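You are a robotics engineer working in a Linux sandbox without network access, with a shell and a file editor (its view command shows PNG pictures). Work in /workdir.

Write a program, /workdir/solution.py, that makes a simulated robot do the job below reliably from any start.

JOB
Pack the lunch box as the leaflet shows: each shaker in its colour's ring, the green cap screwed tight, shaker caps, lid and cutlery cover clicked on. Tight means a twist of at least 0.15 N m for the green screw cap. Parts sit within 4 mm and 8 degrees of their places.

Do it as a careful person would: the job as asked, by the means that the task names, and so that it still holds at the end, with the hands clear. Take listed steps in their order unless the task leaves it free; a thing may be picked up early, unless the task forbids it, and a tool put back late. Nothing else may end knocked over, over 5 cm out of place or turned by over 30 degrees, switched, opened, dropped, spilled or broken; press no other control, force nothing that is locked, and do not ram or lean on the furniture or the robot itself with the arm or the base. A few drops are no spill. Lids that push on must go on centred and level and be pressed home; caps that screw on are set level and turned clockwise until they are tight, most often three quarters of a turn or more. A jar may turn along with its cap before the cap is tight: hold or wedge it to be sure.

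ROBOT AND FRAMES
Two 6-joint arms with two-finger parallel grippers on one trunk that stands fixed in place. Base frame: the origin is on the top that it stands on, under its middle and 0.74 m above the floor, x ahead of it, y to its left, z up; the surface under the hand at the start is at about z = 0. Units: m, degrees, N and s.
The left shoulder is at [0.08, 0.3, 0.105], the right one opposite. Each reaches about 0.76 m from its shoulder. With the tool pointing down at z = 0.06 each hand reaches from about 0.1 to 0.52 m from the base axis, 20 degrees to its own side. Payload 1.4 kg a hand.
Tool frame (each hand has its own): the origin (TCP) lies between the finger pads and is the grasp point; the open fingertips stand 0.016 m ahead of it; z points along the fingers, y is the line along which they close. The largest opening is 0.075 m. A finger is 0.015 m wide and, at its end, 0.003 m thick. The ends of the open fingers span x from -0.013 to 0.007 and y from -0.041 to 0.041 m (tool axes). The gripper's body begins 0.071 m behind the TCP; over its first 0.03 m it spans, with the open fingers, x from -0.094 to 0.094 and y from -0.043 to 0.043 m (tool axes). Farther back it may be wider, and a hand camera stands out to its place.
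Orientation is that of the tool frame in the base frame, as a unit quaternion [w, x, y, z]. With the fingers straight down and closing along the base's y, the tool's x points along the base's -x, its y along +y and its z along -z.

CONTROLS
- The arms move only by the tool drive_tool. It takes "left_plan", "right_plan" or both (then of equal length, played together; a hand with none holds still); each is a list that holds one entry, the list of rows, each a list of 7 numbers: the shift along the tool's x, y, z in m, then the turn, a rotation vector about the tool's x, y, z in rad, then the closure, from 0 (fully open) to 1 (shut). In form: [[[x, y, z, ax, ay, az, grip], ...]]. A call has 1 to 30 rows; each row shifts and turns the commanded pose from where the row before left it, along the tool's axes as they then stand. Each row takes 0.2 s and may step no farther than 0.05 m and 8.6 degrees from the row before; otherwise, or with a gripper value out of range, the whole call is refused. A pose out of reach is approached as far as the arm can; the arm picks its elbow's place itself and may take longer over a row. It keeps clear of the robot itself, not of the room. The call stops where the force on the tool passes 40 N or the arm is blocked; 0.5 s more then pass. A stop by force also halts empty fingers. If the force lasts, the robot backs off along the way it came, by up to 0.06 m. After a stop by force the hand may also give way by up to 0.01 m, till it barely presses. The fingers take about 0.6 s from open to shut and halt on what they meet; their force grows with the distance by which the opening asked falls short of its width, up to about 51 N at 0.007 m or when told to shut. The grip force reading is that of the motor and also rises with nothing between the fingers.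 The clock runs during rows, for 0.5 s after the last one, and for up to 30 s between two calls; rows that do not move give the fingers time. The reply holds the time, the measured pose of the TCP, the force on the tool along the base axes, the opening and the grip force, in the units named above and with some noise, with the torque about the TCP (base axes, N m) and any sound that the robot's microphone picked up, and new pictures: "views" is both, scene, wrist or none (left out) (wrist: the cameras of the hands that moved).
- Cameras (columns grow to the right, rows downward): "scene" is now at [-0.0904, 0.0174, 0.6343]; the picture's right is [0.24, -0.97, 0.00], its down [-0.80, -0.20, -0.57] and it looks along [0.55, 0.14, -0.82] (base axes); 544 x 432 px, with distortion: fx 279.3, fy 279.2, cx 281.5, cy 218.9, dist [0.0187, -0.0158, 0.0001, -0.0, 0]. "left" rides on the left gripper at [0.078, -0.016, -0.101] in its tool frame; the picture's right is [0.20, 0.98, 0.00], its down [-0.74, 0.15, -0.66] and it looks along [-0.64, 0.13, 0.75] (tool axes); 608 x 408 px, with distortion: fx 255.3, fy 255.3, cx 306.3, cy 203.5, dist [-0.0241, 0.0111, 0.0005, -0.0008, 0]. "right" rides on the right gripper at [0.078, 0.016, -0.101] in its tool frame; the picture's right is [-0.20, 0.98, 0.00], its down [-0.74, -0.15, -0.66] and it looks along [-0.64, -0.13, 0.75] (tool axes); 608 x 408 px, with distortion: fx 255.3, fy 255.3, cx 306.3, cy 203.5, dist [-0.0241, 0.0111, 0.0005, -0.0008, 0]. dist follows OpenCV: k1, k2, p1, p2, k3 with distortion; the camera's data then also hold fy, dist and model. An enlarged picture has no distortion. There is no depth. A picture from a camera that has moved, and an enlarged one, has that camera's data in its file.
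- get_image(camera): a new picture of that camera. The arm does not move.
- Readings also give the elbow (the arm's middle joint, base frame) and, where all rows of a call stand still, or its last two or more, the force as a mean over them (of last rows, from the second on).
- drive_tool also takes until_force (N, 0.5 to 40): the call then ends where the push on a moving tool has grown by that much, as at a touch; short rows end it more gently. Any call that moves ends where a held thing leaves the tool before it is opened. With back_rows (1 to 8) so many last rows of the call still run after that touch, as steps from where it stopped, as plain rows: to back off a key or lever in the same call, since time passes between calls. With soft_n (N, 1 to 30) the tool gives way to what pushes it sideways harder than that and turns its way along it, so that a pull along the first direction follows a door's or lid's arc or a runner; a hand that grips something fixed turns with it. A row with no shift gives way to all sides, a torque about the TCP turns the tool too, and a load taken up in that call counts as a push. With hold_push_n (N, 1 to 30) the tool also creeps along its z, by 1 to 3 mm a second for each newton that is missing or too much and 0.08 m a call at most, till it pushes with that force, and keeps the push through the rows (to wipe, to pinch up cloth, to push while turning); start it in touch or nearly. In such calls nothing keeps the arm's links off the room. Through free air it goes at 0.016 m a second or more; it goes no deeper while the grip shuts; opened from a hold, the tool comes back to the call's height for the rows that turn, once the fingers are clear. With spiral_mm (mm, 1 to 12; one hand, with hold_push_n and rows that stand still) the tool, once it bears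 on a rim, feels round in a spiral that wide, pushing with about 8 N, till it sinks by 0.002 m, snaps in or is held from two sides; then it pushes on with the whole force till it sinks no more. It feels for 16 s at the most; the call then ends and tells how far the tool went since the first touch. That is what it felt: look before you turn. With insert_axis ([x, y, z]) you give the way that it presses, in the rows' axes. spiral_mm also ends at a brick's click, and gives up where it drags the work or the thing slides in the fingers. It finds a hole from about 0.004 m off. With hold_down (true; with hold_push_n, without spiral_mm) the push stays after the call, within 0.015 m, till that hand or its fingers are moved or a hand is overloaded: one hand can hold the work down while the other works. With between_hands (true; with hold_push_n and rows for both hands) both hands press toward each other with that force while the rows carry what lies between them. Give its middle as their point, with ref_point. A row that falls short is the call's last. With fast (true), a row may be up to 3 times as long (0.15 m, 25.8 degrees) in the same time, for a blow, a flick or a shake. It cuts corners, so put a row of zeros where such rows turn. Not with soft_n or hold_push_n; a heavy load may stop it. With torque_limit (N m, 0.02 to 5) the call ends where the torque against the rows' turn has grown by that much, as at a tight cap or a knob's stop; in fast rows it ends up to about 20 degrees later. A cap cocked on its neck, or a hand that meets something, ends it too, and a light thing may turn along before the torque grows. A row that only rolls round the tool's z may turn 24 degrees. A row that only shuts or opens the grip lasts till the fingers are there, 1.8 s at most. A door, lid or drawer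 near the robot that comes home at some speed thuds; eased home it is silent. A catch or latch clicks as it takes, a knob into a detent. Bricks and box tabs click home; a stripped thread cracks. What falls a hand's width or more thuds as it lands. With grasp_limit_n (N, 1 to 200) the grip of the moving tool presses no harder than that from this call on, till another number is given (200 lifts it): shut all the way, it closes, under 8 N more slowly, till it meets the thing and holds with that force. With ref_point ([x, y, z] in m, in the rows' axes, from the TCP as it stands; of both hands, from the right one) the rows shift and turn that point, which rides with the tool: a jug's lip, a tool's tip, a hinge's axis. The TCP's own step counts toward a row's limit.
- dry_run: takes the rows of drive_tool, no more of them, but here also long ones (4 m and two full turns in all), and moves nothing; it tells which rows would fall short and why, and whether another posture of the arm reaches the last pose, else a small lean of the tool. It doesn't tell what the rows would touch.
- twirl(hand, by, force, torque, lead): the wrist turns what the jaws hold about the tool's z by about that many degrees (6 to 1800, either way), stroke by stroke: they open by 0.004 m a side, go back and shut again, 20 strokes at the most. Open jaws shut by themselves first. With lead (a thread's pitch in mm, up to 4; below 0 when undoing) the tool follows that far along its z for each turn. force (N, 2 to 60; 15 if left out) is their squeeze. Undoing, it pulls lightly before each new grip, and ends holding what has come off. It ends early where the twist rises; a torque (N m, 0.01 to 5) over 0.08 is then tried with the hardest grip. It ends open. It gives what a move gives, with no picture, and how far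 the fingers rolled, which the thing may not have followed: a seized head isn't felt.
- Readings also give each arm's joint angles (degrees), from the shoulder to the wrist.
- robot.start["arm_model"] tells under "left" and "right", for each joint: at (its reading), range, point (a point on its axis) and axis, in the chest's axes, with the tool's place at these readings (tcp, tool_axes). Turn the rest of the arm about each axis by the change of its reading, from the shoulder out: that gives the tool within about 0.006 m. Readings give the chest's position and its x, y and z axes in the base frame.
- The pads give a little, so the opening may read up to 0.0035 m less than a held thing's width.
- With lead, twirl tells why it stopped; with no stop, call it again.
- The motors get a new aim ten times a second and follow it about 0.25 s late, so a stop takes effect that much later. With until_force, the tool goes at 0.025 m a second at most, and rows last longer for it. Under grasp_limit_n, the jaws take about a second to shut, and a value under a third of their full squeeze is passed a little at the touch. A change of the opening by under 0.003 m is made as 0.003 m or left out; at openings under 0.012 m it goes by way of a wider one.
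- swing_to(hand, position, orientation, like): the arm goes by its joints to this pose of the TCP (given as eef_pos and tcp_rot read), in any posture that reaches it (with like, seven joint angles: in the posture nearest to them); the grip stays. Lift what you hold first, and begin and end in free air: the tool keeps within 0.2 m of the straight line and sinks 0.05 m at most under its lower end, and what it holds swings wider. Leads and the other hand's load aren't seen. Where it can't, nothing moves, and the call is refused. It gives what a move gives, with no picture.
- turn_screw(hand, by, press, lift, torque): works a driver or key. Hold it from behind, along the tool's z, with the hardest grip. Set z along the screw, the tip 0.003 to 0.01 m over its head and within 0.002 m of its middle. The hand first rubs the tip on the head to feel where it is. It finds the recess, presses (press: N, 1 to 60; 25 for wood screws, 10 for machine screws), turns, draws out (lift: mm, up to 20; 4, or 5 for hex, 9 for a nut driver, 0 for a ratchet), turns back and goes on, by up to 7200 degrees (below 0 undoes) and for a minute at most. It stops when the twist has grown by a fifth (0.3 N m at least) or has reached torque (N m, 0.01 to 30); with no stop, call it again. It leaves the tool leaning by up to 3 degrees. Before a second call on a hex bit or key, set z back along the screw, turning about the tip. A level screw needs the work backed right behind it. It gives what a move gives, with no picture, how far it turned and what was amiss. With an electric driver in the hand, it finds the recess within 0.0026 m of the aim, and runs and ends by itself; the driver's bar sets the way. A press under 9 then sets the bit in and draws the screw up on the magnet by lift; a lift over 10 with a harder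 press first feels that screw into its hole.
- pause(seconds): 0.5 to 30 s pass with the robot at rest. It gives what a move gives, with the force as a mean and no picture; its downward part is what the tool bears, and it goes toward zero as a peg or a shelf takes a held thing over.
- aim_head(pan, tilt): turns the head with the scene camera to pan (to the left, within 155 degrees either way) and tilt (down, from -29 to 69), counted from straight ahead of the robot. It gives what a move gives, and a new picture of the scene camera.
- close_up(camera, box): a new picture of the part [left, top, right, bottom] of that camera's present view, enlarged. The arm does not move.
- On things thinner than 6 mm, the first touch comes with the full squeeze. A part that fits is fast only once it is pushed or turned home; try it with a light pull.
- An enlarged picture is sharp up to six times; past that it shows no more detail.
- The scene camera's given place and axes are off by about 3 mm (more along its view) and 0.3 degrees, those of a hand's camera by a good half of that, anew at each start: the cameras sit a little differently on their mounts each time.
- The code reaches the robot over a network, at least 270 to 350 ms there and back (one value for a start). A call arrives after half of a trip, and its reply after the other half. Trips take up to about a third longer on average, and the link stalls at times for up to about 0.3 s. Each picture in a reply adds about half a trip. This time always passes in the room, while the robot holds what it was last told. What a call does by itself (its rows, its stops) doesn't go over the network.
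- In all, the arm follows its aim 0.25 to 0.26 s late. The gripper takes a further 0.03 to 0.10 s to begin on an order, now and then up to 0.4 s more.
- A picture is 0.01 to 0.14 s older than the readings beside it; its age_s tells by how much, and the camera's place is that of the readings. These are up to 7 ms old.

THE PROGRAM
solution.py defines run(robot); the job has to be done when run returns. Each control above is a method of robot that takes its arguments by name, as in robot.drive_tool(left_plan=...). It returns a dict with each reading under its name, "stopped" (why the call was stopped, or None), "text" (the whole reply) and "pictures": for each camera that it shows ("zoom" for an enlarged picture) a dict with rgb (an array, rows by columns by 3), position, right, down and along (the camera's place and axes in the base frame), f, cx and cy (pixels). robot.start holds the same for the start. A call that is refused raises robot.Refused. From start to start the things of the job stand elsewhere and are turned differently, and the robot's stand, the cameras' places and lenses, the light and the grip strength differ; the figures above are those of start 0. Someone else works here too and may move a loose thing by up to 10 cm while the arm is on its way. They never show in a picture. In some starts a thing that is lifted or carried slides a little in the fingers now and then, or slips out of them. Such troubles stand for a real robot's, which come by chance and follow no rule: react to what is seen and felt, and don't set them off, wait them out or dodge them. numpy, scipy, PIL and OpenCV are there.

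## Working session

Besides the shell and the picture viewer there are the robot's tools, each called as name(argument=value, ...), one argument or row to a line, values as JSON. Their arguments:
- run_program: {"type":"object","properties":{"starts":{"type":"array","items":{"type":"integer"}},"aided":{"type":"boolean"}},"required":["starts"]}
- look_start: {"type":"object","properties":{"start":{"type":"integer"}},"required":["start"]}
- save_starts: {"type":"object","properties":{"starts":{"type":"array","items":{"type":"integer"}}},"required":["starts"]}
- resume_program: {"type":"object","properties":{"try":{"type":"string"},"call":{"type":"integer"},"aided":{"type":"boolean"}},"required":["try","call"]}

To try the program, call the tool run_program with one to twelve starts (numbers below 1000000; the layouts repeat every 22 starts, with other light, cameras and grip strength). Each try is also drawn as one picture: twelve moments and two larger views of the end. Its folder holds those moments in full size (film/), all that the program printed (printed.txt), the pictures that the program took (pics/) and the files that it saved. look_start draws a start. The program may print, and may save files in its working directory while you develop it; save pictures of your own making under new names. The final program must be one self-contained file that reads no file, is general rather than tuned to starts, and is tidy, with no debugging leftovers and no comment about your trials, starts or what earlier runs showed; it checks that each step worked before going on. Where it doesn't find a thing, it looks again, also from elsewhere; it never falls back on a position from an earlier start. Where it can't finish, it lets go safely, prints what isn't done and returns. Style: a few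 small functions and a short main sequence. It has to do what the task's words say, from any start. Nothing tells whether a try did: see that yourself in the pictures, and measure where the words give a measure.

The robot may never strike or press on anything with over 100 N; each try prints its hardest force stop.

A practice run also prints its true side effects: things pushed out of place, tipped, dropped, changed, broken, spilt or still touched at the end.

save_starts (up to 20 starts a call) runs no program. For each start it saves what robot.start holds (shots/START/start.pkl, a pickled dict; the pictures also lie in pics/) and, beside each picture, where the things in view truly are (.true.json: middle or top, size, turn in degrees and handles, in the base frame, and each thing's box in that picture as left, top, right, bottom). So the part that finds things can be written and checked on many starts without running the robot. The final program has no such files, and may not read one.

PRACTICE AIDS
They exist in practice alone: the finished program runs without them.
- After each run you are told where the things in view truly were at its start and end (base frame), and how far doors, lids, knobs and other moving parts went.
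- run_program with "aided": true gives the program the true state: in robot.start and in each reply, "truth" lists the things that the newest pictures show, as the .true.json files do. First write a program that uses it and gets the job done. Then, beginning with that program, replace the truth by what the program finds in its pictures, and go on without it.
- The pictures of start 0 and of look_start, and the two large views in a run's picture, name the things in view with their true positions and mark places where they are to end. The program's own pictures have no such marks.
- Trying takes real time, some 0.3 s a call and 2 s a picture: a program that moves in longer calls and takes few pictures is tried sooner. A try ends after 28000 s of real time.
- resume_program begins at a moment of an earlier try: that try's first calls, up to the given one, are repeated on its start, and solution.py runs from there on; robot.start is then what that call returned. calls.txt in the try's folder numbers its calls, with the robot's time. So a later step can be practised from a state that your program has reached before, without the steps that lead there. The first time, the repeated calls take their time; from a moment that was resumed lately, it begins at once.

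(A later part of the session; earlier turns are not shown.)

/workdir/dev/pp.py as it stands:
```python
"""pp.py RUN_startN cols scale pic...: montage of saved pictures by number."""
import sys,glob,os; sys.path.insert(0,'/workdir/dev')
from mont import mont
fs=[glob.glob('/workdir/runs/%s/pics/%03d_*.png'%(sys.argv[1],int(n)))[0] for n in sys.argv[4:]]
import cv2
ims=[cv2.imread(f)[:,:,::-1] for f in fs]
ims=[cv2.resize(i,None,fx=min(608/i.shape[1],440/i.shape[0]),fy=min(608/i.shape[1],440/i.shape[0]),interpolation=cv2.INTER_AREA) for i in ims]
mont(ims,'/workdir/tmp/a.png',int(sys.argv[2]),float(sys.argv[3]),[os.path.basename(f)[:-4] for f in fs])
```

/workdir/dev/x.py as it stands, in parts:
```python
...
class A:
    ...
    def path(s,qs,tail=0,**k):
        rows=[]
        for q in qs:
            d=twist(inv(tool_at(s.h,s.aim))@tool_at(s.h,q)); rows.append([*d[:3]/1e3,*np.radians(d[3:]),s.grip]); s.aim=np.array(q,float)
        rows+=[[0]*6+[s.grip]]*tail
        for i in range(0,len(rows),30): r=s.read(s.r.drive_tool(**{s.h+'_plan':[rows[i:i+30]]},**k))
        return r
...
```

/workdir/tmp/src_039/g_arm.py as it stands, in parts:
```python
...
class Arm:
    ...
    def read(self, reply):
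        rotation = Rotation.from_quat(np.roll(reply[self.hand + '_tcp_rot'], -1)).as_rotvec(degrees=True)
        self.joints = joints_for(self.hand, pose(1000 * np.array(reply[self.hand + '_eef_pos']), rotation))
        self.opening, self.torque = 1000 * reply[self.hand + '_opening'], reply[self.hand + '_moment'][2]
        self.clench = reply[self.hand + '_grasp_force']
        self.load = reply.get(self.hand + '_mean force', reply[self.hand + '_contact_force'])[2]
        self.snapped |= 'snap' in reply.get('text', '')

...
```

View /workdir/tmp/b.png

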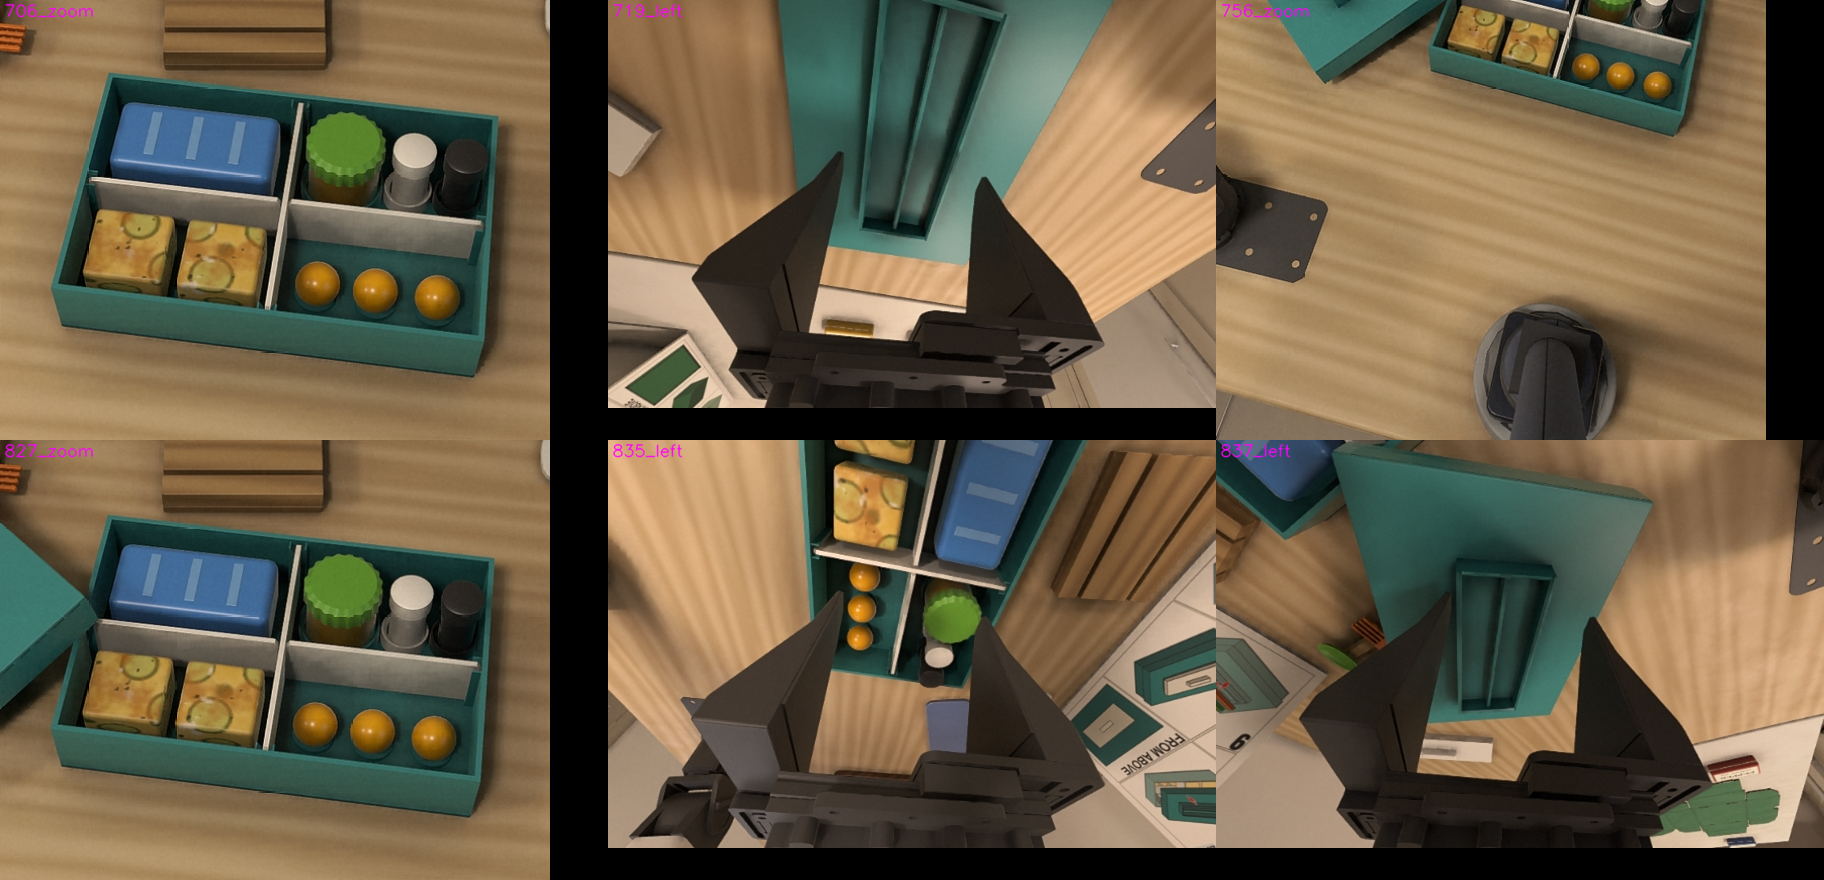

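View /workdir/tmp/a.png

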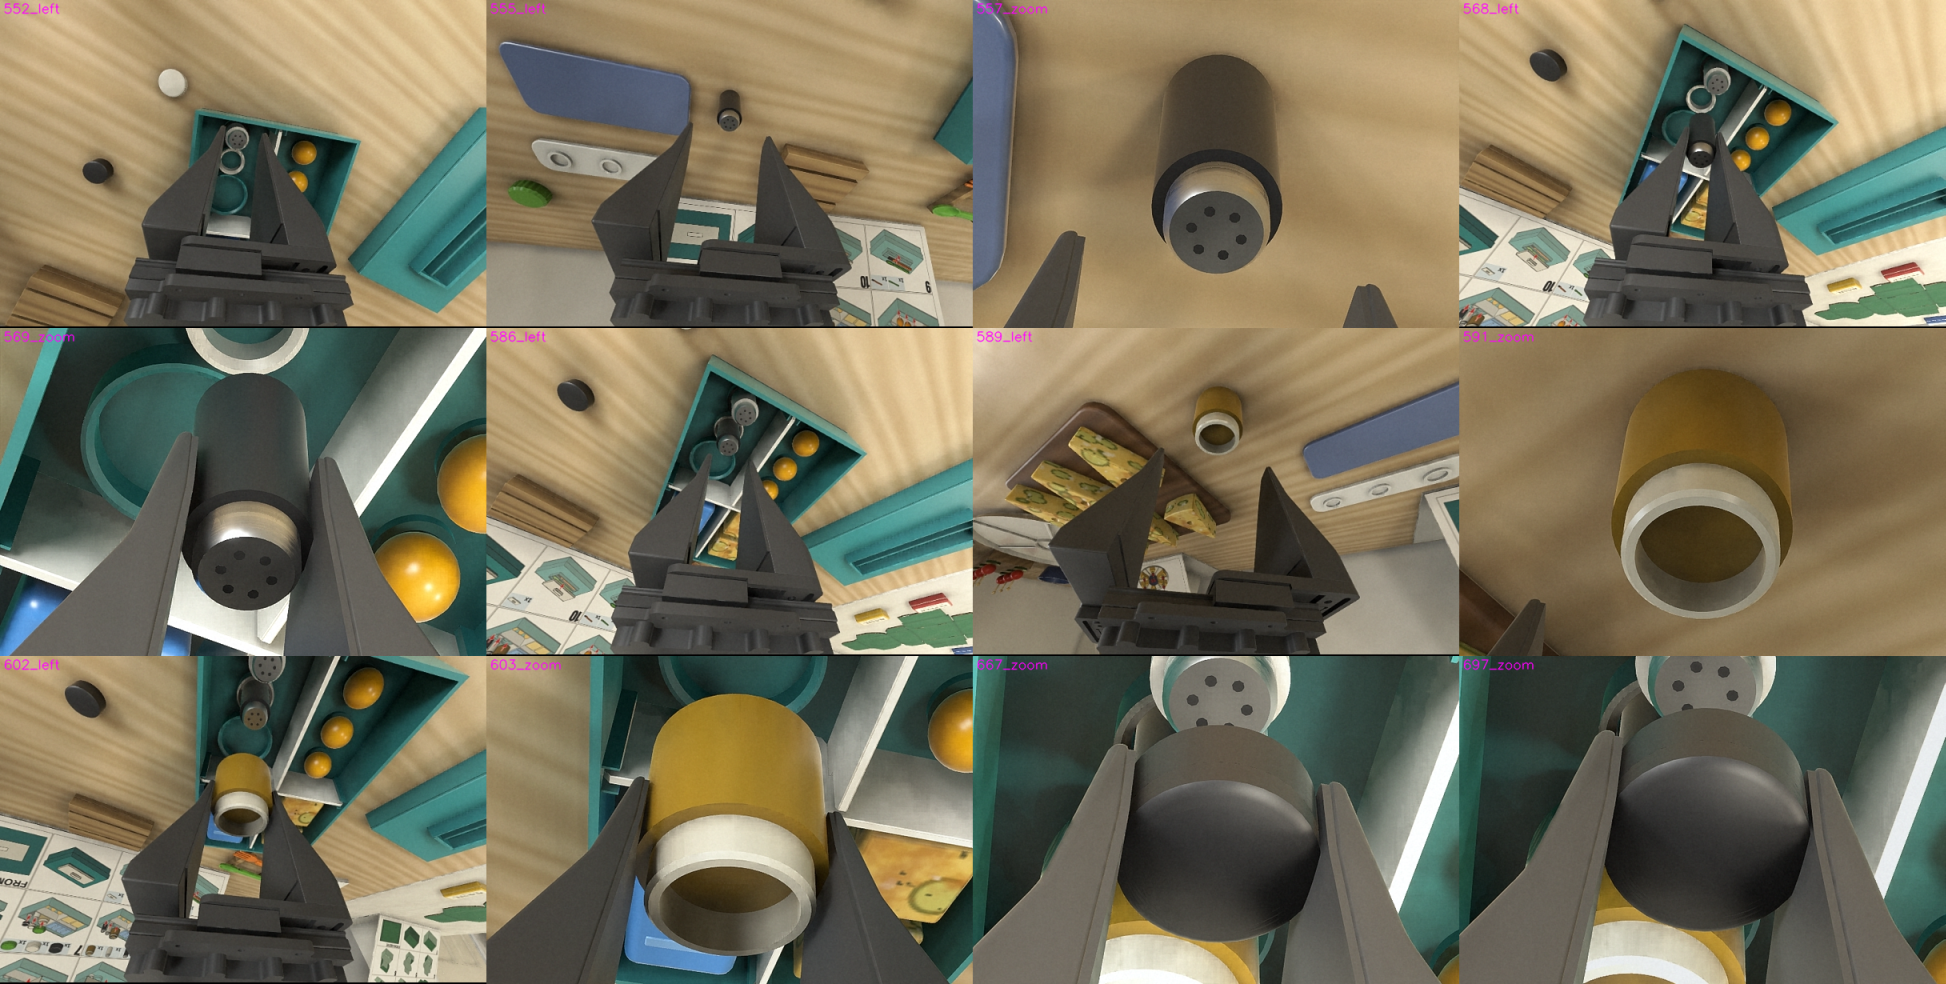

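```bash
cd /workdir && python3 - <<'EOF'
import glob,re,os
n=0
for d in sorted(glob.glob('runs/0[2-5]*_start*')):
    f=d+'/log.txt'
    if not os.path.exists(f): continue
    n+=1; name=None; L=open(f).read().splitlines()
    for i,l in enumerate(L):
        if l.startswith('---'): name=l[4:l.index('#')].strip() if '#' in l else l
        if 'Trouble' in l and ('left the tool' in l or 'slipped out' in l):
            end=[x for x in L if 'Not done' in x or 'is packed' in x]
            print(d[5:],name,'|',(end[-1][:40] if end else '-'))
print(n)
EOF
grep -l "left the tool" runs/045*/printed.txt; cat src/c_parts.py
```

```text
027_start101 ice pack | The lunch box is packed.
028_start70 frittata 2 | The lunch box is packed.
028_start71 lid | The lunch box is packed.
028_start76 frittata 1 | The lunch box is packed.
031_start100 frittata 2 | The lunch box is packed.
033_start112 ice pack | Not done: pot, black cap, white cap, gre
033_start112 pot | Not done: pot, black cap, white cap, gre
033_start114 long divider | Not done: long divider, short divider, f
033_start123 lid | The lunch box is packed.
033_start123 cover | The lunch box is packed.
033_start129 lid | The lunch box is packed.
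034_start112 pot | The lunch box is packed.
035_start146 frittata 1 | The lunch box is packed.
035_start149 frittata 2 | Not done: frittata 2, ice pack, tomato 1
038_start168 long divider | The lunch box is packed.
038_start170 lid | The lunch box is packed.
038_start171 frittata 2 | The lunch box is packed.
038_start180 cover | The lunch box is packed.
039_start186 lid | The lunch box is packed.
039_start186 lid | The lunch box is packed.
039_start190 pot | The lunch box is packed.
039_start192 lid | The lunch box is packed.
043_start203 lid | The lunch box is packed.
044_start213 cover | The lunch box is packed.
044_start220 ice pack | The lunch box is packed.
044_start220 cover | The lunch box is packed.
046_start226 salt shaker | The lunch box is packed.
046_start42 cover | The lunch box is packed.
046_start43 ice pack | The lunch box is packed.
046_start65 long divider | Not done: long divider, short divider, f
048_start254 pot | Not done: spoon, cover
174
# ---------------------------------------------------------------- parts

# For each colour: its tint less that of the table's wood, and how much that varies.
COLOURS = {
    'wood': ((0, 0, 0), (0.45, 0.04, 0.06)),
    'teal': ((-0.5, -0.85, 0.27), (0.6, 0.22, 0.08)),
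    'white': ((0.25, -0.12, 0.21), (0.3, 0.04, 0.05)),
    'black': ((-1.3, -0.08, 0.17), (0.3, 0.1, 0.1)),
    'steel': ((-0.27, -0.11, 0.18), (0.2, 0.04, 0.05)),
    'green': ((-0.33, -0.55, -0.65), (0.4, 0.12, 0.2)),
    'orange': ((-0.29, 0.43, -0.58), (0.4, 0.08, 0.2)),
    'tomato': ((-0.33, 0.18, -1.2), (0.4, 0.06, 0.3)),
    'blue': ((-0.15, -0.62, 0.65), (0.4, 0.14, 0.12)),
    'yellow': ((-0.1, 0.02, -0.39), (0.3, 0.1, 0.11)),
    'amber': ((-0.69, 0.1, -0.6), (0.3, 0.05, 0.18)),
    'slate': ((-0.23, -0.21, 0.47), (0.35, 0.06, 0.06)),
    'walnut': ((-1.0, 0.18, -0.15), (0.3, 0.06, 0.08)),
    'oak': ((-0.4, 0.06, -0.12), (0.3, 0.05, 0.08)),
    'robot': ((-1.2, -0.1, 0.2), (0.4, 0.1, 0.1)),
}
LIGHT = 5  # A grip under so many newtons is one for soft food.


class Kind:
    """A kind of thing, with its origin under its middle and x along its length.

    It looks the same after a turn by `period` (0: round). The first `telling` solids are those to search for, in
    steps of `step`, at the height `foot`; a find needs that `merit`. Each of the `holds` is a heading, a place along
    and across it, and the width there; the fingers cover the heights `pads` and close with `force`."""

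    def __init__(self, solids, period, step, telling=1, merit=0.45, foot=0, holds=(), pads=(0, 0), force=50):
        self.solids, self.period, self.step, self.merit, self.foot = solids, period, step, merit, foot
        self.holds, self.pads, self.force, self.soft = holds, pads, force, force < LIGHT
        self.rims = [(solid.colour, *solid.rim(32 // telling)) for solid in solids[:telling]]
        self.hem = np.concatenate([np.c_[places, spans[:, k]] for _, places, _, spans in self.rims for k in (0, 1)])
        self.points = np.concatenate([solid.points for solid in solids])
        self.radius, (self.half, _, self.height) = norm(self.points[:, :2], axis=1).max(), self.points.max(0)
        length, width, _ = np.ptp(self.points, axis=0)
        self.thin, self.long, self.small = width < 5, 5 < width < length / 1.9, self.radius < 55
        self.toppled = shift(z=self.half) @ turn(y=90) @ shift(z=-self.height / 2)

    @cached_property
    def on_side(self):
        """The kind of thing that this one is when it has toppled."""
        return Kind([Solid(solid.colour, carried(self.toppled, solid.points)) for solid in self.solids], 360, 3, len(self.solids))


def ring(colour, bore, x):
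    """A ring on the box's floor, with its lead-in."""
    return [Solid(colour, drum(bore + 3, FLOOR, 11.1, x, ROW), drum(bore, FLOOR, 11.1, x, ROW)),
            Solid(colour, drum(bore + 3, 11.1, 13.3, x, ROW), lathe([(bore, 11.1), (bore + 2.8, 13.3)], x, ROW))]


def slot(angle, wall):
    """The two ribs on a wall of the box that take a divider."""
    profile = ((2, FLOOR), (5, FLOOR), (2, 35.5), (5, 39.5), (4.2, 39.5))
    ribs = ([(x, side * y, z) for x in (wall - 5, wall) for y, z in profile] for side in (-1, 1))
    return [Solid('teal', carried(turn(z=angle), rib)) for rib in ribs]


def shaker(colour):
    solids = [Solid(colour, drum(10, 0, 35.5)), Solid('steel', lathe([(8.1, 35.5), (8.1, 40.5), (7, 42.7)]))]
    return Kind(solids, 0, 2.5, 2, holds=[(0, 0, 0, 20)], pads=(19, 35), force=25)


def shaker_cap(colour):
    body = Solid(colour, lathe([(11.9, 0), (11.9, 11.2), (7, 12)]))
    return Kind([body], 0, 2.5, merit=0.57, holds=[(0, 0, 0, 23.8)], pads=(1.5, 11))


def cutlery(colour, head):
    solids = [Solid(colour, rounded(93, 10.2, 0, 8, 2.8, -21)), Solid(colour, head)]
    return Kind(solids, 360, 3, 2, merit=0.52, foot=12, holds=[(0, -5, 0, 10), (180, 5, 0, 10)], pads=(2, 8), force=25)


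def divider(length, notch, place):
    """It is held toward one end, so that the hand's camera sees that end."""
    solids = [Solid('white', np.r_[block(length, 3, 2, 34), block(length - 4, 3, 0, 36)], block(4, 3, notch, notch + 18))]
    return Kind(solids, 180, 5, foot=6, holds=[(0, place, 0, 3)], pads=(18, 36))


FLOOR, ROW = 3.6, 35.75
POT_X, SALT_X, PEPPER_X, SEATS_X = 28.6, 66.6, 95.3, (88.7, 22.9, 55.8)
BOX = Kind([Solid('teal', block(226, 146, 0, 42), block(220, 140, FLOOR, 42)),
            *ring('white', 10.75, SALT_X), *ring('black', 10.75, PEPPER_X), *ring('teal', 20.75, POT_X),
            *slot(0, 110), *slot(90, 70), *slot(180, 110), *slot(270, 70),
            *(Solid('teal', drum(11, FLOOR, 5.5, x, -ROW), drum(8, FLOOR, 5.5, x, -ROW)) for x in SEATS_X)], 360, 9,
           holds=[(angle, 25, across, 3) for angle, across in ((0, 71.5), (0, -71.5), (180, 71.5), (180, -71.5))], pads=(26, 42))
LID = Kind([Solid('teal', block(233.5, 153.5, 0, 25)),
            Solid('teal', np.r_[block(149.5, 55.5, 25, 35.8), block(145.3, 51.3, 38, 38)], block(144.5, 50.5, 25, 38)),
            Solid('teal', block(144.5, 2.6, 25, 34.3))], 180, 9, holds=[(0, 0, 0, 55.5)], pads=(27, 38))
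COVER = Kind([Solid('white', block(157, 62.6, 0, 9)), Solid('white', block(48.5, 11.4, 9, 20))], 180, 5,
             holds=[(0, 0, 0, 12), (90, 0, 0, 50)], pads=(10.5, 20))
LONG_DIVIDER, SHORT_DIVIDER = divider(219, 18, -55), divider(139, 0, -24)
ICE_PACK = Kind([Solid('blue', rounded(92, 46, 0, 36, 5.7))], 180, 5, holds=[(0, 0, 0, 46)], pads=(19, 33), force=25)
FRITTATA = Kind([Solid('yellow', rounded(42.6, 42.6, 0, 30, 2.7))], 90, 4, holds=[(0, 0, 0, 43)], pads=(13, 28), force=3)
TOMATO = Kind([Solid('tomato', globe(12.3) + (0, 0, 12))], 0, 2.5, holds=[(0, 0, 0, 24)], pads=(8.5, 18), force=3)
POT = Kind([Solid('amber', drum(20, 0, 34)), Solid('white', lathe([(17.2, 34), (17.2, 42.7), (16, 44)]), drum(14, 34, 44))],
           0, 2.5, 2, holds=[(0, 0, 0, 40)], pads=(18, 34), force=15)
SALT, PEPPER, WHITE_CAP, BLACK_CAP = shaker('white'), shaker('black'), shaker_cap('white'), shaker_cap('black')
GREEN_CAP = Kind([Solid('green', lathe([(21.2, 0), (21.2, 11.9), (18.5, 15.5)]))], 0, 3, holds=[(0, 0, 0, 43)], pads=(1.5, 12))
SPOON = cutlery('green', lathe([(6, 0.2), (10, 8)]) * (2.24, 1, 1) + (46, 0, 0))
FORK = cutlery('orange', np.r_[block(31.5, 20, 2.5, 5.5, 51.75), block(1, 9, 2.5, 5.5, 25.5)])
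CUTLERY = (SPOON, FORK)

LEAFLET = Kind([Solid('teal', carried(turn(y=30), block(0.6, 94.5, 13, 75, -0.3, -150))),
                Solid('white', [(x, y, z) for x, z in ((0, 0), (151, 262), (186, 0)) for y in (-213, 213)])], 360, 8)
BOARD = Kind([Solid('walnut', block(240, 226, 0, 10)), Solid('yellow', block(214, 200, 10, 40))], 180, 9, merit=0.2)
TRAY = Kind([Solid('slate', block(146, 62, 0, 6))], 180, 6)
DISH = Kind([Solid('white', block(163, 46, 0, 6))], 180, 5)
RACK = Kind([Solid('oak', block(100, 15, 0, 19, 0, y)) for y in (-31, -13, 13, 31)], 180, 5)
REST = Kind([Solid('oak', block(10, 86, 0, 12, x)) for x in (-42, 42)], 180, 5)
RACKED = Kind([Solid('white', block(219, 3, 6, 42, 0, 22)), Solid('white', block(139, 3, 6, 42, 0, -22)), *RACK.solids], 360, 5, 2)

THINGS = {'leaflet': LEAFLET, 'box': BOX, 'lid': LID, 'cover': COVER, 'rack': RACK, 'long divider': LONG_DIVIDER,
          'short divider': SHORT_DIVIDER, 'board': BOARD, 'tray': TRAY, 'dish': DISH, 'ice pack': ICE_PACK,
          'pot': POT, 'frittata 1': FRITTATA, 'frittata 2': FRITTATA, 'tomato 1': TOMATO, 'tomato 2': TOMATO,
          'tomato 3': TOMATO, 'salt shaker': SALT, 'pepper shaker': PEPPER, 'green cap': GREEN_CAP, 'white cap': WHITE_CAP,
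          'black cap': BLACK_CAP, 'spoon': SPOON, 'fork': FORK, 'rest': REST}
```

```bash
cd /workdir && cat src/f_search.py src/k_plan.py; sed -n 75,152p src/d_fit.py
```

```text
# ---------------------------------------------------------------- finding things

def within_reach(points):
    return (np.hypot(points[:, 0] - 60, abs(points[:, 1]) - 300) < 780) & (points[:, 0] > -130)


def vacant(bodies, points):
    """Which points lie outside the hulls of all these bodies."""
    return np.all([(carried(inv(at), points) @ solid.planes[0][:, :3].T + solid.planes[0][:, 3]).max(-1) > 4
                   for solids, at in [*bodies, (STAND, np.eye(4))] for solid in solids], 0)


def rim_match(view, kind, places, z, gap, stride=1):
    """For places (x, y, heading): how well the picture has the kind's colours a gap inside its outline and not outside."""
    angle = np.radians(places[:, 2])
    spin, middle = np.complex64(np.exp(1j * angle))[:, None], np.complex64(places[:, :2] @ (1, 1j))[:, None]
    pixel = np.hypot(abs(middle - complex(*view.eye[:2])), view.eye[2]) / view.focal[0]
    gap, steps = np.float32(np.maximum(gap, np.minimum(3.5 * pixel, 6))), []
    for colour, points, normals, spans in kind.rims:
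        points, normals = (np.complex64(part[::stride] @ (1, 1j)) * spin for part in (points, normals))
        points += middle
        far_side = ((points - complex(*view.eye[:2])) * normals.conj()).real > 0
        heights = np.where(far_side, *np.float32(z + spans[::stride, ::-1].T))
        probes = (points + way * normals for way in (-gap, gap))
        inner, outer = (view.shows(colour, cv2.merge([probe.real, probe.imag, heights])) for probe in probes)
        steps.append(np.where(np.minimum(inner, outer) < 0, 0.2, inner * (1 - 0.9 * outer)))
    return np.hstack(steps).mean(1)


def candidates(view, kind, z, around, radius, count, taken):
    """The best few places of a kind in one picture, each as its match and its pose."""
    stride = max(1, int(0.6 * kind.step * view.focal[0] / norm(view.eye - np.r_[around[:2], 0])))
    coloured = cv2.dilate(view.likeness(kind.rims[0][0])[::stride, ::stride], np.ones((5, 5))) > 50
    spots = view.at_height(np.argwhere(coloured)[:, ::-1] * stride, z + kind.rims[0][3].mean())
    spots[:, :2] = (spots[:, :2] / kind.step).round() * kind.step
    near = (norm(spots[:, :2] - around[:2], axis=1) < radius + kind.radius) & within_reach(spots)
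    spots = np.unique(spots[near].round(2), axis=0)
    spots = spots[~view.hidden(spots)]
    if not len(spots):
        return []
    middle = kind.rims[0][1].mean(0)
    headings = np.arange(0, max(kind.period, 1), np.degrees(1.4 * kind.step / norm(kind.rims[0][1] - middle, axis=1).max()))
    offsets = np.array([np.r_[-turn(z=angle)[:2, :2] @ middle, angle] for angle in headings])
    places = (spots[:, None] * (1, 1, 0) + offsets).reshape(-1, 3)
    for stride, kept in ((4, 1500), (1, 300)):
        batches = np.array_split(places, len(places) // 20000 + 1)
        match = np.concatenate([rim_match(view, kind, batch, z, kind.step, stride) for batch in batches])
        if stride == 1:
            match *= vacant(taken, places * (1, 1, 0) + (0, 0, z + 6))
        best = np.argsort(-match)[:kept]
        places, match = places[best], match[best]
    found = []
    for value, (x, y, angle) in zip(match, places):
        if value > 0.25 and len(found) < count and all(norm(at[:2, 3] - (x, y)) > 5 * kind.step for _, at in found):
            found.append((value, pose((x, y, z), (0, 0, angle))))
    return found


def search(views, kind, z, around, radius, taken=()):
    """The likely poses of a kind of thing at a height, near a point and outside some bodies. Each comes with its merit
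    and the view that shows it; the best is the first."""
    rough = [(value, at, view) for view in views for value, at in candidates(view, kind, z, around, radius, 4, taken)]
    tried, fitted = [], []
    for _, at, view in sorted(rough, key=lambda item: -item[0]):
        if len(tried) == 12 or sum(apart(at, other) < 4 * kind.step for other in tried) > 3:
            continue
        tried.append(at)
        for guess in (at, at @ turn(z=180)) if kind.period == 360 else (at,):
            loose = (2 * kind.step, 2 * kind.step, 0, 0, 0, 6 if kind.period else 0)
            fit = Fit([view], kind.solids, guess, loose, 2 * kind.step, most=250)
            place = np.r_[fit.pose[:2, 3], heading(fit.pose[:, 0])]
            match = rim_match(view, kind, place[None], z, 1 + 0.4 * kind.step)[0]
            if norm(place[:2] - around[:2]) < radius and vacant(taken, carried(fit.pose, 0.6 * kind.hem + (0, 0, 6))).all():
                fitted.append((np.sqrt(match * fit.score), fit.pose, view))
    return sorted(fitted, key=lambda item: -item[0])
# ---------------------------------------------------------------- choosing how to hold things

# `grasp` is the tool's pose in the thing's frame. It leans by `tilt` along the jaws and by `sway` across them.
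Hold = namedtuple('Hold', 'arm grasp width gape tilt sway')
STROKE = 30


def holds(scene, part, tilts=(0, 12, -12, 24, -24, 35, -35, 45, -45, -55), sways=None):
    """The ways to hold a part, each with its cost. A ball takes any lean, anything else is set askew by a sway."""
    (low, high), ball = part.kind.pads, part.kind is TOMATO
    for tilt, sway in product(tilts, sways or ((0, 13, -13) if ball else (0,))):
        axes = turn(y=-tilt) @ DOWN
        x, _, z = carried(axes, PAD).T
        middle = x[z - z.min() < high - low].mean()
        if part.fallen:  # The fingertips have to stay above the table.
            middle = max(middle, x.max() + 2 - part.kind.half) if tilt > 0 else min(middle, x.min() - 2 + part.kind.half)
        pad = pose((0, 0, (low + high) / 2), (sway, 0, 0)) @ shift(-middle, 0, (low - high) / 2 - z.min())
        for (angle, along, across, width), arm in product(part.kind.holds, scene.arms):
            cost = (tilt / 15) ** 2 + (sway / (15 if ball else 7)) ** 2 + 5 * part.failures.count((arm.hand, tilt))
            gape = width + 5 + (0 if ball else abs(sway) / 2)
            yield cost, Hold(arm, turn(z=angle) @ shift(along, across) @ pad @ axes, width, gape, tilt, sway)


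def headroom(scene, part, at):
    """How far a part has to rise from a pose to be clear over all that is near."""
    near = [other for other in scene.parts.values() if other is not part and other.known and other.kind is not LEAFLET
            and apart(other.pose, at) < other.kind.radius + part.kind.radius + 20]
    tops = [other.pose[2, 3] + other.kind.height + 10 - at[2, 3] for other in near]
    return max(*tops, part.kind.height - part.kind.pads[0] + 18, 30)


def way_in(kind):
    """The poses, from its target, that a part goes through. A divider dips its near end in and pushes the box along by
    it, which leaves room for the far end."""
    return [shift(-kind.half - out, 0, up) @ turn(y=-np.degrees(dip / kind.half)) @ shift(kind.half)
            for out, up, dip in ((-6, 43.4, 12), (3.5, 29, 12), (8, 28, 1), (3, 6, 0)) if kind.thin]


def strain(part, hold, joints):
    """The cost of pressing a part on in a posture. The robot stops where the command leads the tool by about 140 mm,
    or where the command meets its guard."""
    hand, aim = hold.arm.hand, joints + hold.arm.lead(joints, 30)
    give = norm((tool_at(hand, aim) - tool_at(hand, joints))[:3, 3])
    slanting = (not part.kind.period) * (hold.tilt / 11) ** 2
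    return np.clip(give - 100, 0, 50) ** 2 / 60 + np.clip(5 - crowding(aim, hold.width), 0, 30) + slanting


def stance(scene, part, at, hold):
    """Of the tool poses for a hold on a part at a pose, the best: its cost and the pose."""
    rise = headroom(scene, part, at)
    pressed = part.kind in (BLACK_CAP, WHITE_CAP, GREEN_CAP, LID, COVER) and at[2, 3] > 25
    extras = [turn(z=-STROKE), turn(z=STROKE)] if part.kind is GREEN_CAP and pressed else way_in(part.kind)[:2]
    options = []
    for spin in np.arange(0, 360, part.kind.period or 15):
        tool = at @ turn(z=spin) @ hold.grasp
        if ease(scene, hold.arm, tool, hold.gape) > 1:
            tools = [shift(z=up) @ tool for up in (0, 8, 20, rise)] + [at @ turn(z=spin) @ extra @ hold.grasp for extra in extras]
            spare = min(ease(scene, hold.arm, each, hold.gape) for each in (tool, *tools[3:]))
            if spare > 1:
                joints = hold.arm.solve(tool)
                cramped = max(2 - spare / 5, 0) ** 2 + max(4 - spare, 0) ** 2
                options.append((cramped + (joints[5] / 150) ** 2 + (pressed and strain(part, hold, joints)), tools))
    if not options:
        return np.inf, None
    costs, tools = (np.array(column) for column in zip(*options))
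    gaps = room(scene, np.concatenate(tools), *hand_points(hold.arm.hand, hold.gape), part).reshape(len(tools), -1).min(1)
    costs += np.maximum(8 - gaps, 0) ** 2 / 6 + np.maximum(1.5 - gaps, 0) ** 2 * 5
    costs += (part.kind in CUTLERY and at[2, 3] > 50) * (hold.tilt / 7) ** 2  # Its tray takes an exact hand.
    return costs.min(), tools[costs.argmin(), 0]


def rated(scene, part, at, options):
    """Pairs of cost and hold, with the cost of a stance at a pose added; the best first."""
    options = [(cost + stance(scene, part, at, hold)[0], hold) for cost, hold in options]
    return sorted((option for option in options if option[0] < 100), key=lambda option: option[0])


def free_spots(scene, part):
    """The poses on the table where a part would lie well clear of all others."""
    spots = np.array([pose((x, y, 0), (0, 0, angle)) for x in range(100, 520, 20) for y in range(-460, 720, 20)
                      for angle in np.arange(0, part.kind.period or 1, 30)])
    outline = part.kind.hem[:len(part.kind.hem) // 2]
    spots = spots[[scene.beyond(carried(spot, outline)).max() < 20 for spot in spots]]
    points = np.concatenate([outline * (share, share, 0) + (0, 0, 17) for share in (1, 0.65, 0.25)])
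    gaps = [room(scene, batch, points, np.full(len(points), 16), part) for batch in np.array_split(spots, len(spots) // 100)]
    return spots[np.concatenate(gaps) > 0]


def stretch(arm, points, least, most):
    """How far some points lie nearer to an arm or farther from it than is handy."""
    distance = norm(points[..., :2] - foot(arm.hand)[:2], axis=-1)
    return np.maximum(least - distance, 0) + np.maximum(distance - most, 0)


def turn_round(scene, part):
    """A hold from above on a fallen part, and a spot to lay it on with its top toward that arm, which can then stand it up."""
    spots = free_spots(scene, part)
    for _, hold in rated(scene, part, part.pose, holds(scene, part, (60, -70, 75, 90, -90, 105, -110, 125, -125)))[:3]:
        awkward = stretch(hold.arm, spots[:, :3, 3], 370, 430) + 0.1 * norm(spots[:, :2, 3] - part.pose[:2, 3], axis=1)
        for spot, veer in product(spots[np.argsort(awkward)[:40:4]], (0, 40, -40, 80, -80)):
            spot = spot @ turn(z=heading(foot(hold.arm.hand) - spot[:3, 3]) + veer) @ part.kind.toppled
            if stance(scene, part, spot, hold)[0] < 8 and rated(scene, part, spot, holds(scene, part, (45, -45))):
                return hold, spot
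    return None, None


def plan(scene, part, target):
    """How to take a part to a target: the hold, if there is one, and the spot where it first has to be put down for
    another, if any."""
    takes, gives = (rated(scene, part, at, holds(scene, part)) for at in (part.steady, target))
    if not gives:
        raise Trouble(f'no hand can get at the place of the {part.name}')
    best = [(cost, hold, None) for cost, hold in rated(scene, part, target, takes)[:1]] or [(np.inf, None, None)]
    if part.fallen and (not takes or takes[0][0] > 40):
        return turn_round(scene, part)
    if not takes and not part.kind.thin and part.kind not in (LID, COVER):
        takes = rated(scene, part, part.steady, holds(scene, part, sways=(14, -14, 26, -26)))
    if not takes:
        return None, None
    if best[0][0] > takes[0][0] + gives[0][0] + 8 and not part.kind.thin:
        spots = free_spots(scene, part)
        awkward = sum(stretch(each[0][1].arm, spots[:, :3, 3], 250, 370) for each in (takes, gives))
        for count, spot in enumerate(spots[np.argsort(awkward + 0.05 * norm(spots[:, :2, 3] - target[:2, 3], axis=1))[:1200:4]]):
            if count >= 15 and min(option[0] for option in best) < takes[0][0] + gives[0][0] + 18 + count / 3:
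                break
            if (first := rated(scene, part, spot, takes[:4])) and (second := rated(scene, part, spot, gives[:4])):
                best.append((first[0][0] + second[0][0] + 8, first[0][1], spot))
    cost, hold, spot = min(best, key=lambda option: option[0])
    note('plan', part.name, round(cost, 1), hold and (hold.arm.hand, hold.tilt + hold.sway / 100), None if spot is None else twist(spot)[[0, 1, 5]].round(), round(takes[0][0], 1), round(gives[0][0], 1))
    return hold, spot

    def hidden(self, points):
        ways = np.reshape(points, (-1, 3)) - self.eye
        return cast(self.screens, self.eye, ways / norm(ways, axis=1, keepdims=True))[0] < norm(ways, axis=1)

    def crop(self, points):
        """The box in the picture to enlarge for these points."""
        pixels = np.clip(self.pixels(points), 0, self.size)
        half = self.size * np.clip((np.ptp(pixels, axis=0) + 24) / self.size, 1 / 6, 1).max() / 2
        middle = np.clip((pixels.min(0) + pixels.max(0)) / 2, half, self.size - half)
        return [int(edge) for edge in np.r_[middle - half, middle + half]]

    def sample(self, pixels):
        pixels = np.float32(pixels)
        return cv2.remap(self.smooth, pixels[..., 0], pixels[..., 1], cv2.INTER_LINEAR, borderMode=cv2.BORDER_REPLICATE)


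class Outline:
    """The points on a body's edges that a view should show, and the change of colour expected across each."""

    def __init__(self, view, solids, at, others=(), most=500):
        self.view = view
        points, along = self._edge_points(solids, at, most)
        pixels = view.pixels(carried(at, points))
        across = (view.pixels(carried(at, points + 0.1 * along)) - pixels)[:, ::-1] * (1, -1)
        across /= norm(across, axis=1, keepdims=True) + 1e-9
        depth = norm(carried(at, points) - view.eye, axis=1)
        gap = np.maximum(1.5, 0.4 * view.focal[0] / depth)[:, None]
        rays = view.rays(np.r_[pixels - gap * across, pixels, pixels + gap * across])
        traced = cast([(solids, at), *others, *view.screens], view.eye, rays)
        reach, colour, normal = (np.array(np.split(part, 3)) for part in traced)
        reach = np.minimum(reach, 1e4)
        seam = (colour[0] == colour[2]) & ((normal[0] * normal[2]).sum(1) > 0.95) & (abs(reach[0] - reach[2]) < 4)
        keep = (reach[1] > depth - 1.5) & ~seam & (colour != 'robot').all(0)
        self.points, self.across, self.origin = points[keep], across[keep], pixels[keep]
        self.change = np.array([np.subtract(COLOURS[b][0], COLOURS[a][0]) for a, b in colour[::2, keep].T]).reshape(-1, 3)
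        self.change[:, 0] = np.sign(self.change[:, 0]) * np.maximum(abs(self.change[:, 0]) - 0.7, 0) / 2
        self.coloured = norm(self.change, axis=1) > 0.1

    def _edge_points(self, solids, at, most):
        view, eye = self.view, carried(inv(at), self.view.eye)
        start, end, first, second = np.concatenate([solid.edges for solid in solids]).transpose(1, 0, 2)
        horizon = ((start - eye) * first).sum(1) * ((start - eye) * second).sum(1) < 0
        keep = horizon | ((first * second).sum(1) < 0.8)
        start, way = start[keep], (end - start)[keep]
        length = np.r_[0, norm(way, axis=1).cumsum()]
        mark = np.linspace(0, length[-1], 8 * most + 2)[1:-1]
        edge = np.searchsorted(length, mark) - 1
        along = way[edge] / norm(way[edge], axis=1, keepdims=True)
        points = start[edge] + along * (mark - length[edge])[:, None]
        shown = np.flatnonzero(view.inside(view.pixels(carried(at, points))))
        apart = 2.5 * norm(eye) / view.focal[0] / (mark[1] - mark[0])
        shown = shown[::int(max(len(shown) / most, apart, 0.5) + 0.5)]
        return points[shown], along[shown]

    def search(self, span):
        """Looks across each edge point. Gives the offsets (pixels) and strengths of the likely edges there."""
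        pitch = max(1.0, span / 16)
        steps = np.arange(-np.ceil(span / pitch) - 4, np.ceil(span / pitch) + 5) * pitch
        line = self.origin[:, None] + steps[:, None] * self.across[:, None]
        side = self.across[:, None, ::-1] * (1.2, -1.2)
        colours = (self.view.sample(line) + self.view.sample(line + side) + self.view.sample(line - side)) / 3
        profile = tints(colours)
        slope, contrast = (norm(values[:, 4:-2] - values[:, 2:-4], axis=2) for values in (colours, profile))
        before, peak, after = slope[:, :-2], slope[:, 1:-1], slope[:, 2:]
        offset = steps[4:-4] + pitch * np.clip((after - before) / (2 * (2 * peak - before - after) + 1e-6), -0.5, 0.5)
        strength = ((peak >= before) & (peak > after)) * (1 - 1 / (1 + (contrast[:, 1:-1] / 0.07) ** 2))
        step = (profile[:, 6:-2] + profile[:, 7:-1] - profile[:, 2:-6] - profile[:, 1:-7]) / 2
        match = np.einsum('psc,pc->ps', step, self.change) / ((self.change ** 2).sum(1, keepdims=True) + 1e-6)
        return offset, strength * np.where(self.coloured[:, None], np.clip(2.5 * match - 0.2, 0.03, 1), 0.5)

    def misses(self, at):
        """How far each point lies across its edge from where the search began, and how that goes with the pose."""
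        tried = [at] + [at @ pose(d[:3], d[3:]) for d in 0.01 * np.eye(6)]
        across = ((self.view.pixels([carried(t, self.points) for t in tried]) - self.origin) * self.across).sum(2)
        return across[0], (across[1:] - across[0]).T / 0.01
```

```bash
cd /workdir && cat dev/harness.py | cut -c1-260; cat dev/wrapper.py; cat dev/pic.py; cat src/b_solids.py | sed -n 1,118p | grep -n "def \|class " ; df -h /workdir | tail -1
```

```text
"""Development wrapper: logs calls, saves fit overlays, pickles the scene at checkpoints."""
import sys,traceback,types
sys.path.insert(0,'/workdir/dev')
import lib
from lib import *
G=lib.__dict__
LOG=open('log.txt','w',buffering=1)
def log(*a): print(*a,file=LOG)
KNOWN={'time','chest position','chest axes','head pan, tilt',''}
class Rec:
    def __init__(s,robot): s.r=robot; s.Refused=robot.Refused; s.start=robot.start; s.n=0; s.truth={}; s.log=[]; s.t=0; s.kept=[]; s.lags=[]; s.see(robot.start)
    scene=None; cap=1800
    def keep(s,view,part,fit,guess=None):
        v=copy(view); v.__dict__={k:x for k,x in v.__dict__.items() if k not in('smooth','tint','screens')}; v._likeness={}
        s.kept.append(dict(n=s.n,view=v,name=part.name,guess=fit.guess if guess is None else guess,hold=part.hold[1:],pose=fit.pose,tool=part.carrier.pose,hand=part.carrier.hand,parts={n:p.pose for n,p in s.scene.parts.items() if p.known},truth=dict(s.fresh)))
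    def mark(s,scene,step):
        log('  TRUE',inbox(s,scene[step.part])); save(scene,step.part)
    def see(s,r):
        seen={}
        for t in r.get('truth') or []: seen.setdefault(t['name'],[]).append(t)
        s.truth.update(seen); s.fresh=seen
    def __getattr__(s,n):
        if n.startswith('__'): raise AttributeError(n)
        def f(**k):
            s.n+=1
            if s.n>s.cap: raise KeyboardInterrupt('cap')
            r=getattr(s.r,n)(**k); s.see(r); s.last=r; s.t=r.get('time',s.t)
            s.log.append((s.n,n,{a:b for a,b in k.items()},{a:b for a,b in r.items() if a not in('pictures',)}))
            if n=='drive_tool' and s.scene:
                for a in s.scene.arms:
                    if a.hand+'_plan' in k: s.lags.append((s.n,a.hand,a.joints.copy(),joints_for(a.hand,reading(r,a.hand)),a.aim.copy(),a.goal.copy(),a.sense.copy(),0,a.push,len(k[a.hand+'_plan'][0])))
            if r.get('stopped'): log('#%d STOP'%s.n,r['stopped'])
            t=r.get('text','')
            for l in t.split('\n'):
                if l.split(':')[0] not in KNOWN and not l.startswith(('stops so far','stopped in','left_','right_','left joints','right joints')) and n in('drive_tool','swing_to'): log('#%d'%s.n,l[:200])
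            return r
        return f
TRUE={'box':'lunch box','lid':'lunch box lid','cover':'cutlery cover','frittata':'frittata square','tomato':'orange tomato','pot':'dressing pot','green cap':'green screw cap','white cap':'white shaker cap','black cap':'black shaker cap','spoon':'travel spoon',
def true_of(R,part):
    n=part.name.rstrip(' 123'); T=[truth_pose(t) for t in R.truth.get(TRUE.get(n,n),[])]
    return min(T,key=lambda t:norm(t[:3,3]-part.pose[:3,3])) if T and part.known else None
def err(R,part,at=None):
    t=true_of(R,part); at=part.pose if at is None else at
    if t is None: return None
    return np.r_[at[:3,3]-t[:3,3],wrapped(heading(at[:,0])-heading(t[:,0]),part.kind.period) if part.kind.period else 0].round(1)
def save(scene,name):
    ix={id(a):a.hand for a in scene.arms}; ix.update({id(p):p.name for p in scene.parts.values()})
    d=dict(n=scene.robot.n,origin=getattr(scene,'origin',os.getcwd()),arms=[{k:v for k,v in a.__dict__.items() if k not in('robot','frame')} for a in scene.arms],
      parts={n:dict({k:v for k,v in p.__dict__.items() if k not in('kind','carrier','hold')},carrier=ix.get(id(p.carrier))) for n,p in scene.parts.items()},
      scene={k:v for k,v in scene.__dict__.items() if k not in('robot','arms','parts')})
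    pickle.dump(d,open('ck_%s.pkl'%name.replace(' ','_'),'wb')); log('== checkpoint',name,'call',scene.robot.n,'t',scene.robot.t,'cpu %.0f'%time.process_time())
def load(R,f):
    d=pickle.load(open(f,'rb')); scene=Scene.__new__(Scene); scene.robot=R; scene.arms=[]; scene.__dict__.update(d.get('scene',{})); scene.origin=d.get('origin',os.path.dirname(f))
    for a in d['arms']:
        arm=Arm.__new__(Arm); arm.__dict__.update(push=0,refused=[],heard=''); arm.__dict__.update(a); arm.robot=R; scene.arms.append(arm)
        if 'frame' not in a: arm.frame=View(R.r.get_image(camera=arm.hand)['pictures'][arm.hand] if hasattr(R,'r') else load_pic('/workdir/start0/pics/000_%s.png'%arm.hand))
        else: arm.frame=a['frame']
    scene.parts={n:Part(n,G['THINGS'][n]) for n in d['parts']}
    ix={a.hand:a for a in scene.arms}; ix.update(scene.parts)
    for n,p in d['parts'].items(): scene.parts[n].__dict__.update(p,carrier=ix.get(p['carrier']))
    if R is not None: R.n=d['n']; R.scene=scene
    return scene
def main(fn):
    def run(robot):
        R=Rec(robot); G['print']=G['note']=log
        try: fn(R)
        except BaseException: traceback.print_exc(file=LOG); print(traceback.format_exc()[-600:])
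        pickle.dump(R.log,open('log.pkl','wb')); pickle.dump(R.lags,open('lags.pkl','wb')); pickle.dump([dict(k,view=k['view'].__dict__) for k in R.kept],open('kept.pkl','wb')); import resource; print('calls',R.n,'t',R.t,'cpu %.0f'%time.process_time(),'MB',res
    return run
# ---- overlays of every fit made through refit
_refit=G['refit']; os.makedirs('fits',exist_ok=True)
def refit(scene,part,view,*a,**k):
    f=_refit(scene,part,view,*a,**k)
    if scene.robot is not None and getattr(f,'outlines',None):
        im=cv2.resize(view.rgb,None,fx=2,fy=2,interpolation=cv2.INTER_CUBIC); o=f.outlines[0]; P=view.pixels(carried(f.pose,o.points))*2+.5
        for p,c in zip(P,o.coloured): cv2.circle(im,(int(p[0]*16),int(p[1]*16)),14,(255,0,255) if c else (255,255,0),-1,cv2.LINE_AA,4)
        lo=np.maximum(P.min(0)-60,0).astype(int); hi=(P.max(0)+60).astype(int)
        refit.n+=1; cv2.imwrite('fits/%03d_%d_%s.jpg'%(scene.robot.n,refit.n%10,part.name.replace(' ','_')),im[lo[1]:hi[1],lo[0]:hi[0],::-1])
    return f
refit.n=0; G['refit']=refit
def inbox(R,part,base='lunch box'):
    n=part.name.rstrip(' 123'); T=R.truth.get(TRUE.get(n,n),[]); b=R.truth.get(base)
    if not T or not b or not part.known: return None
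    t=min(T,key=lambda t:norm(truth_pose(t)[:3,3]-part.pose[:3,3]))
    return '%s tilt %s top %.0f%s'%(twist(inv(truth_pose(b[0]))@truth_pose(t))[[0,1,2,5]].round(1),t['tilt'],1000*t['foot_top_z'][1],'' if t['name'] in R.fresh and base in R.fresh else ' stale')
def survey_errors(R,scene):
    E={n:err(R,p) if p.known else 'MISSING' for n,p in scene.parts.items() if p.kind.holds}
    G_=[e for e in E.values() if isinstance(e,np.ndarray)]
    if not G_: return [n for n,e in E.items() if isinstance(e,str)]
    m=np.median(G_,0)*(1,1,0,0)
    return m[:2],{n:e if isinstance(e,str) else (e-m).round() for n,e in E.items() if isinstance(e,str) or e is not None and abs(e-m).max()>4}
import sys; sys.path.insert(0,'/workdir/dev')
from harness import *
@main
def run(R):
    scene=R.scene=Scene(R)
    get_ready(scene); save(scene,'calibrated')
    R.aim_head(pan=heading(scene['box'].pose[:,3]-HEAD)*.6,tilt=55)
    log('survey',survey_errors(R,scene))
    work(scene); finish(scene)
"""pic.py RUN call...: the pictures taken at (or first after) these calls, side by side in tmp/a.png."""
import sys,pickle,glob,os; sys.path.insert(0,'/workdir/dev')
from mont import mont
run='/workdir/runs/'+sys.argv[1]; L=pickle.load(open(run+'/log.pkl','rb'))
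P=[c for c in L if c[1] in('get_image','close_up','aim_head')]
F=sorted(glob.glob(run+'/pics/*.png'),key=lambda f:int(os.path.basename(f).split('_')[0]))[-len(P):]
K=[[i for i,c in enumerate(P) if c[0]>=int(n)][0] for n in sys.argv[2:]]
mont([F[k] for k in K],'/workdir/tmp/a.png',min(len(K),3),0.85,[P[k][0] for k in K])
3:def block(length, width, low, high, x=0.0, y=0.0):
7:def lathe(profile, x=0.0, y=0.0, sides=24):
13:def drum(radius, low, high, x=0.0, y=0.0):
17:def globe(radius):
21:def rounded(length, width, low, high, radius, x=0.0, y=0.0):
28:class Solid:
31:    def __init__(self, colour, points, hollow=None):
44:    def _edges(hull):
52:    def _span(planes, eye, rays):
59:    def hit(self, eye, rays):
73:    def distance(self, points):
78:    def rim(self, count):
92:def cast(bodies, eye, rays):
104:def clearance(points, margins, bodies):
/dev/vda        252G   18G   64G  23% /
```

```bash
cd /workdir && python3 dev/pp.py 051_start328 4 0.8 19 20 26 40 522 525 527 539
```

```text
(no output)
```

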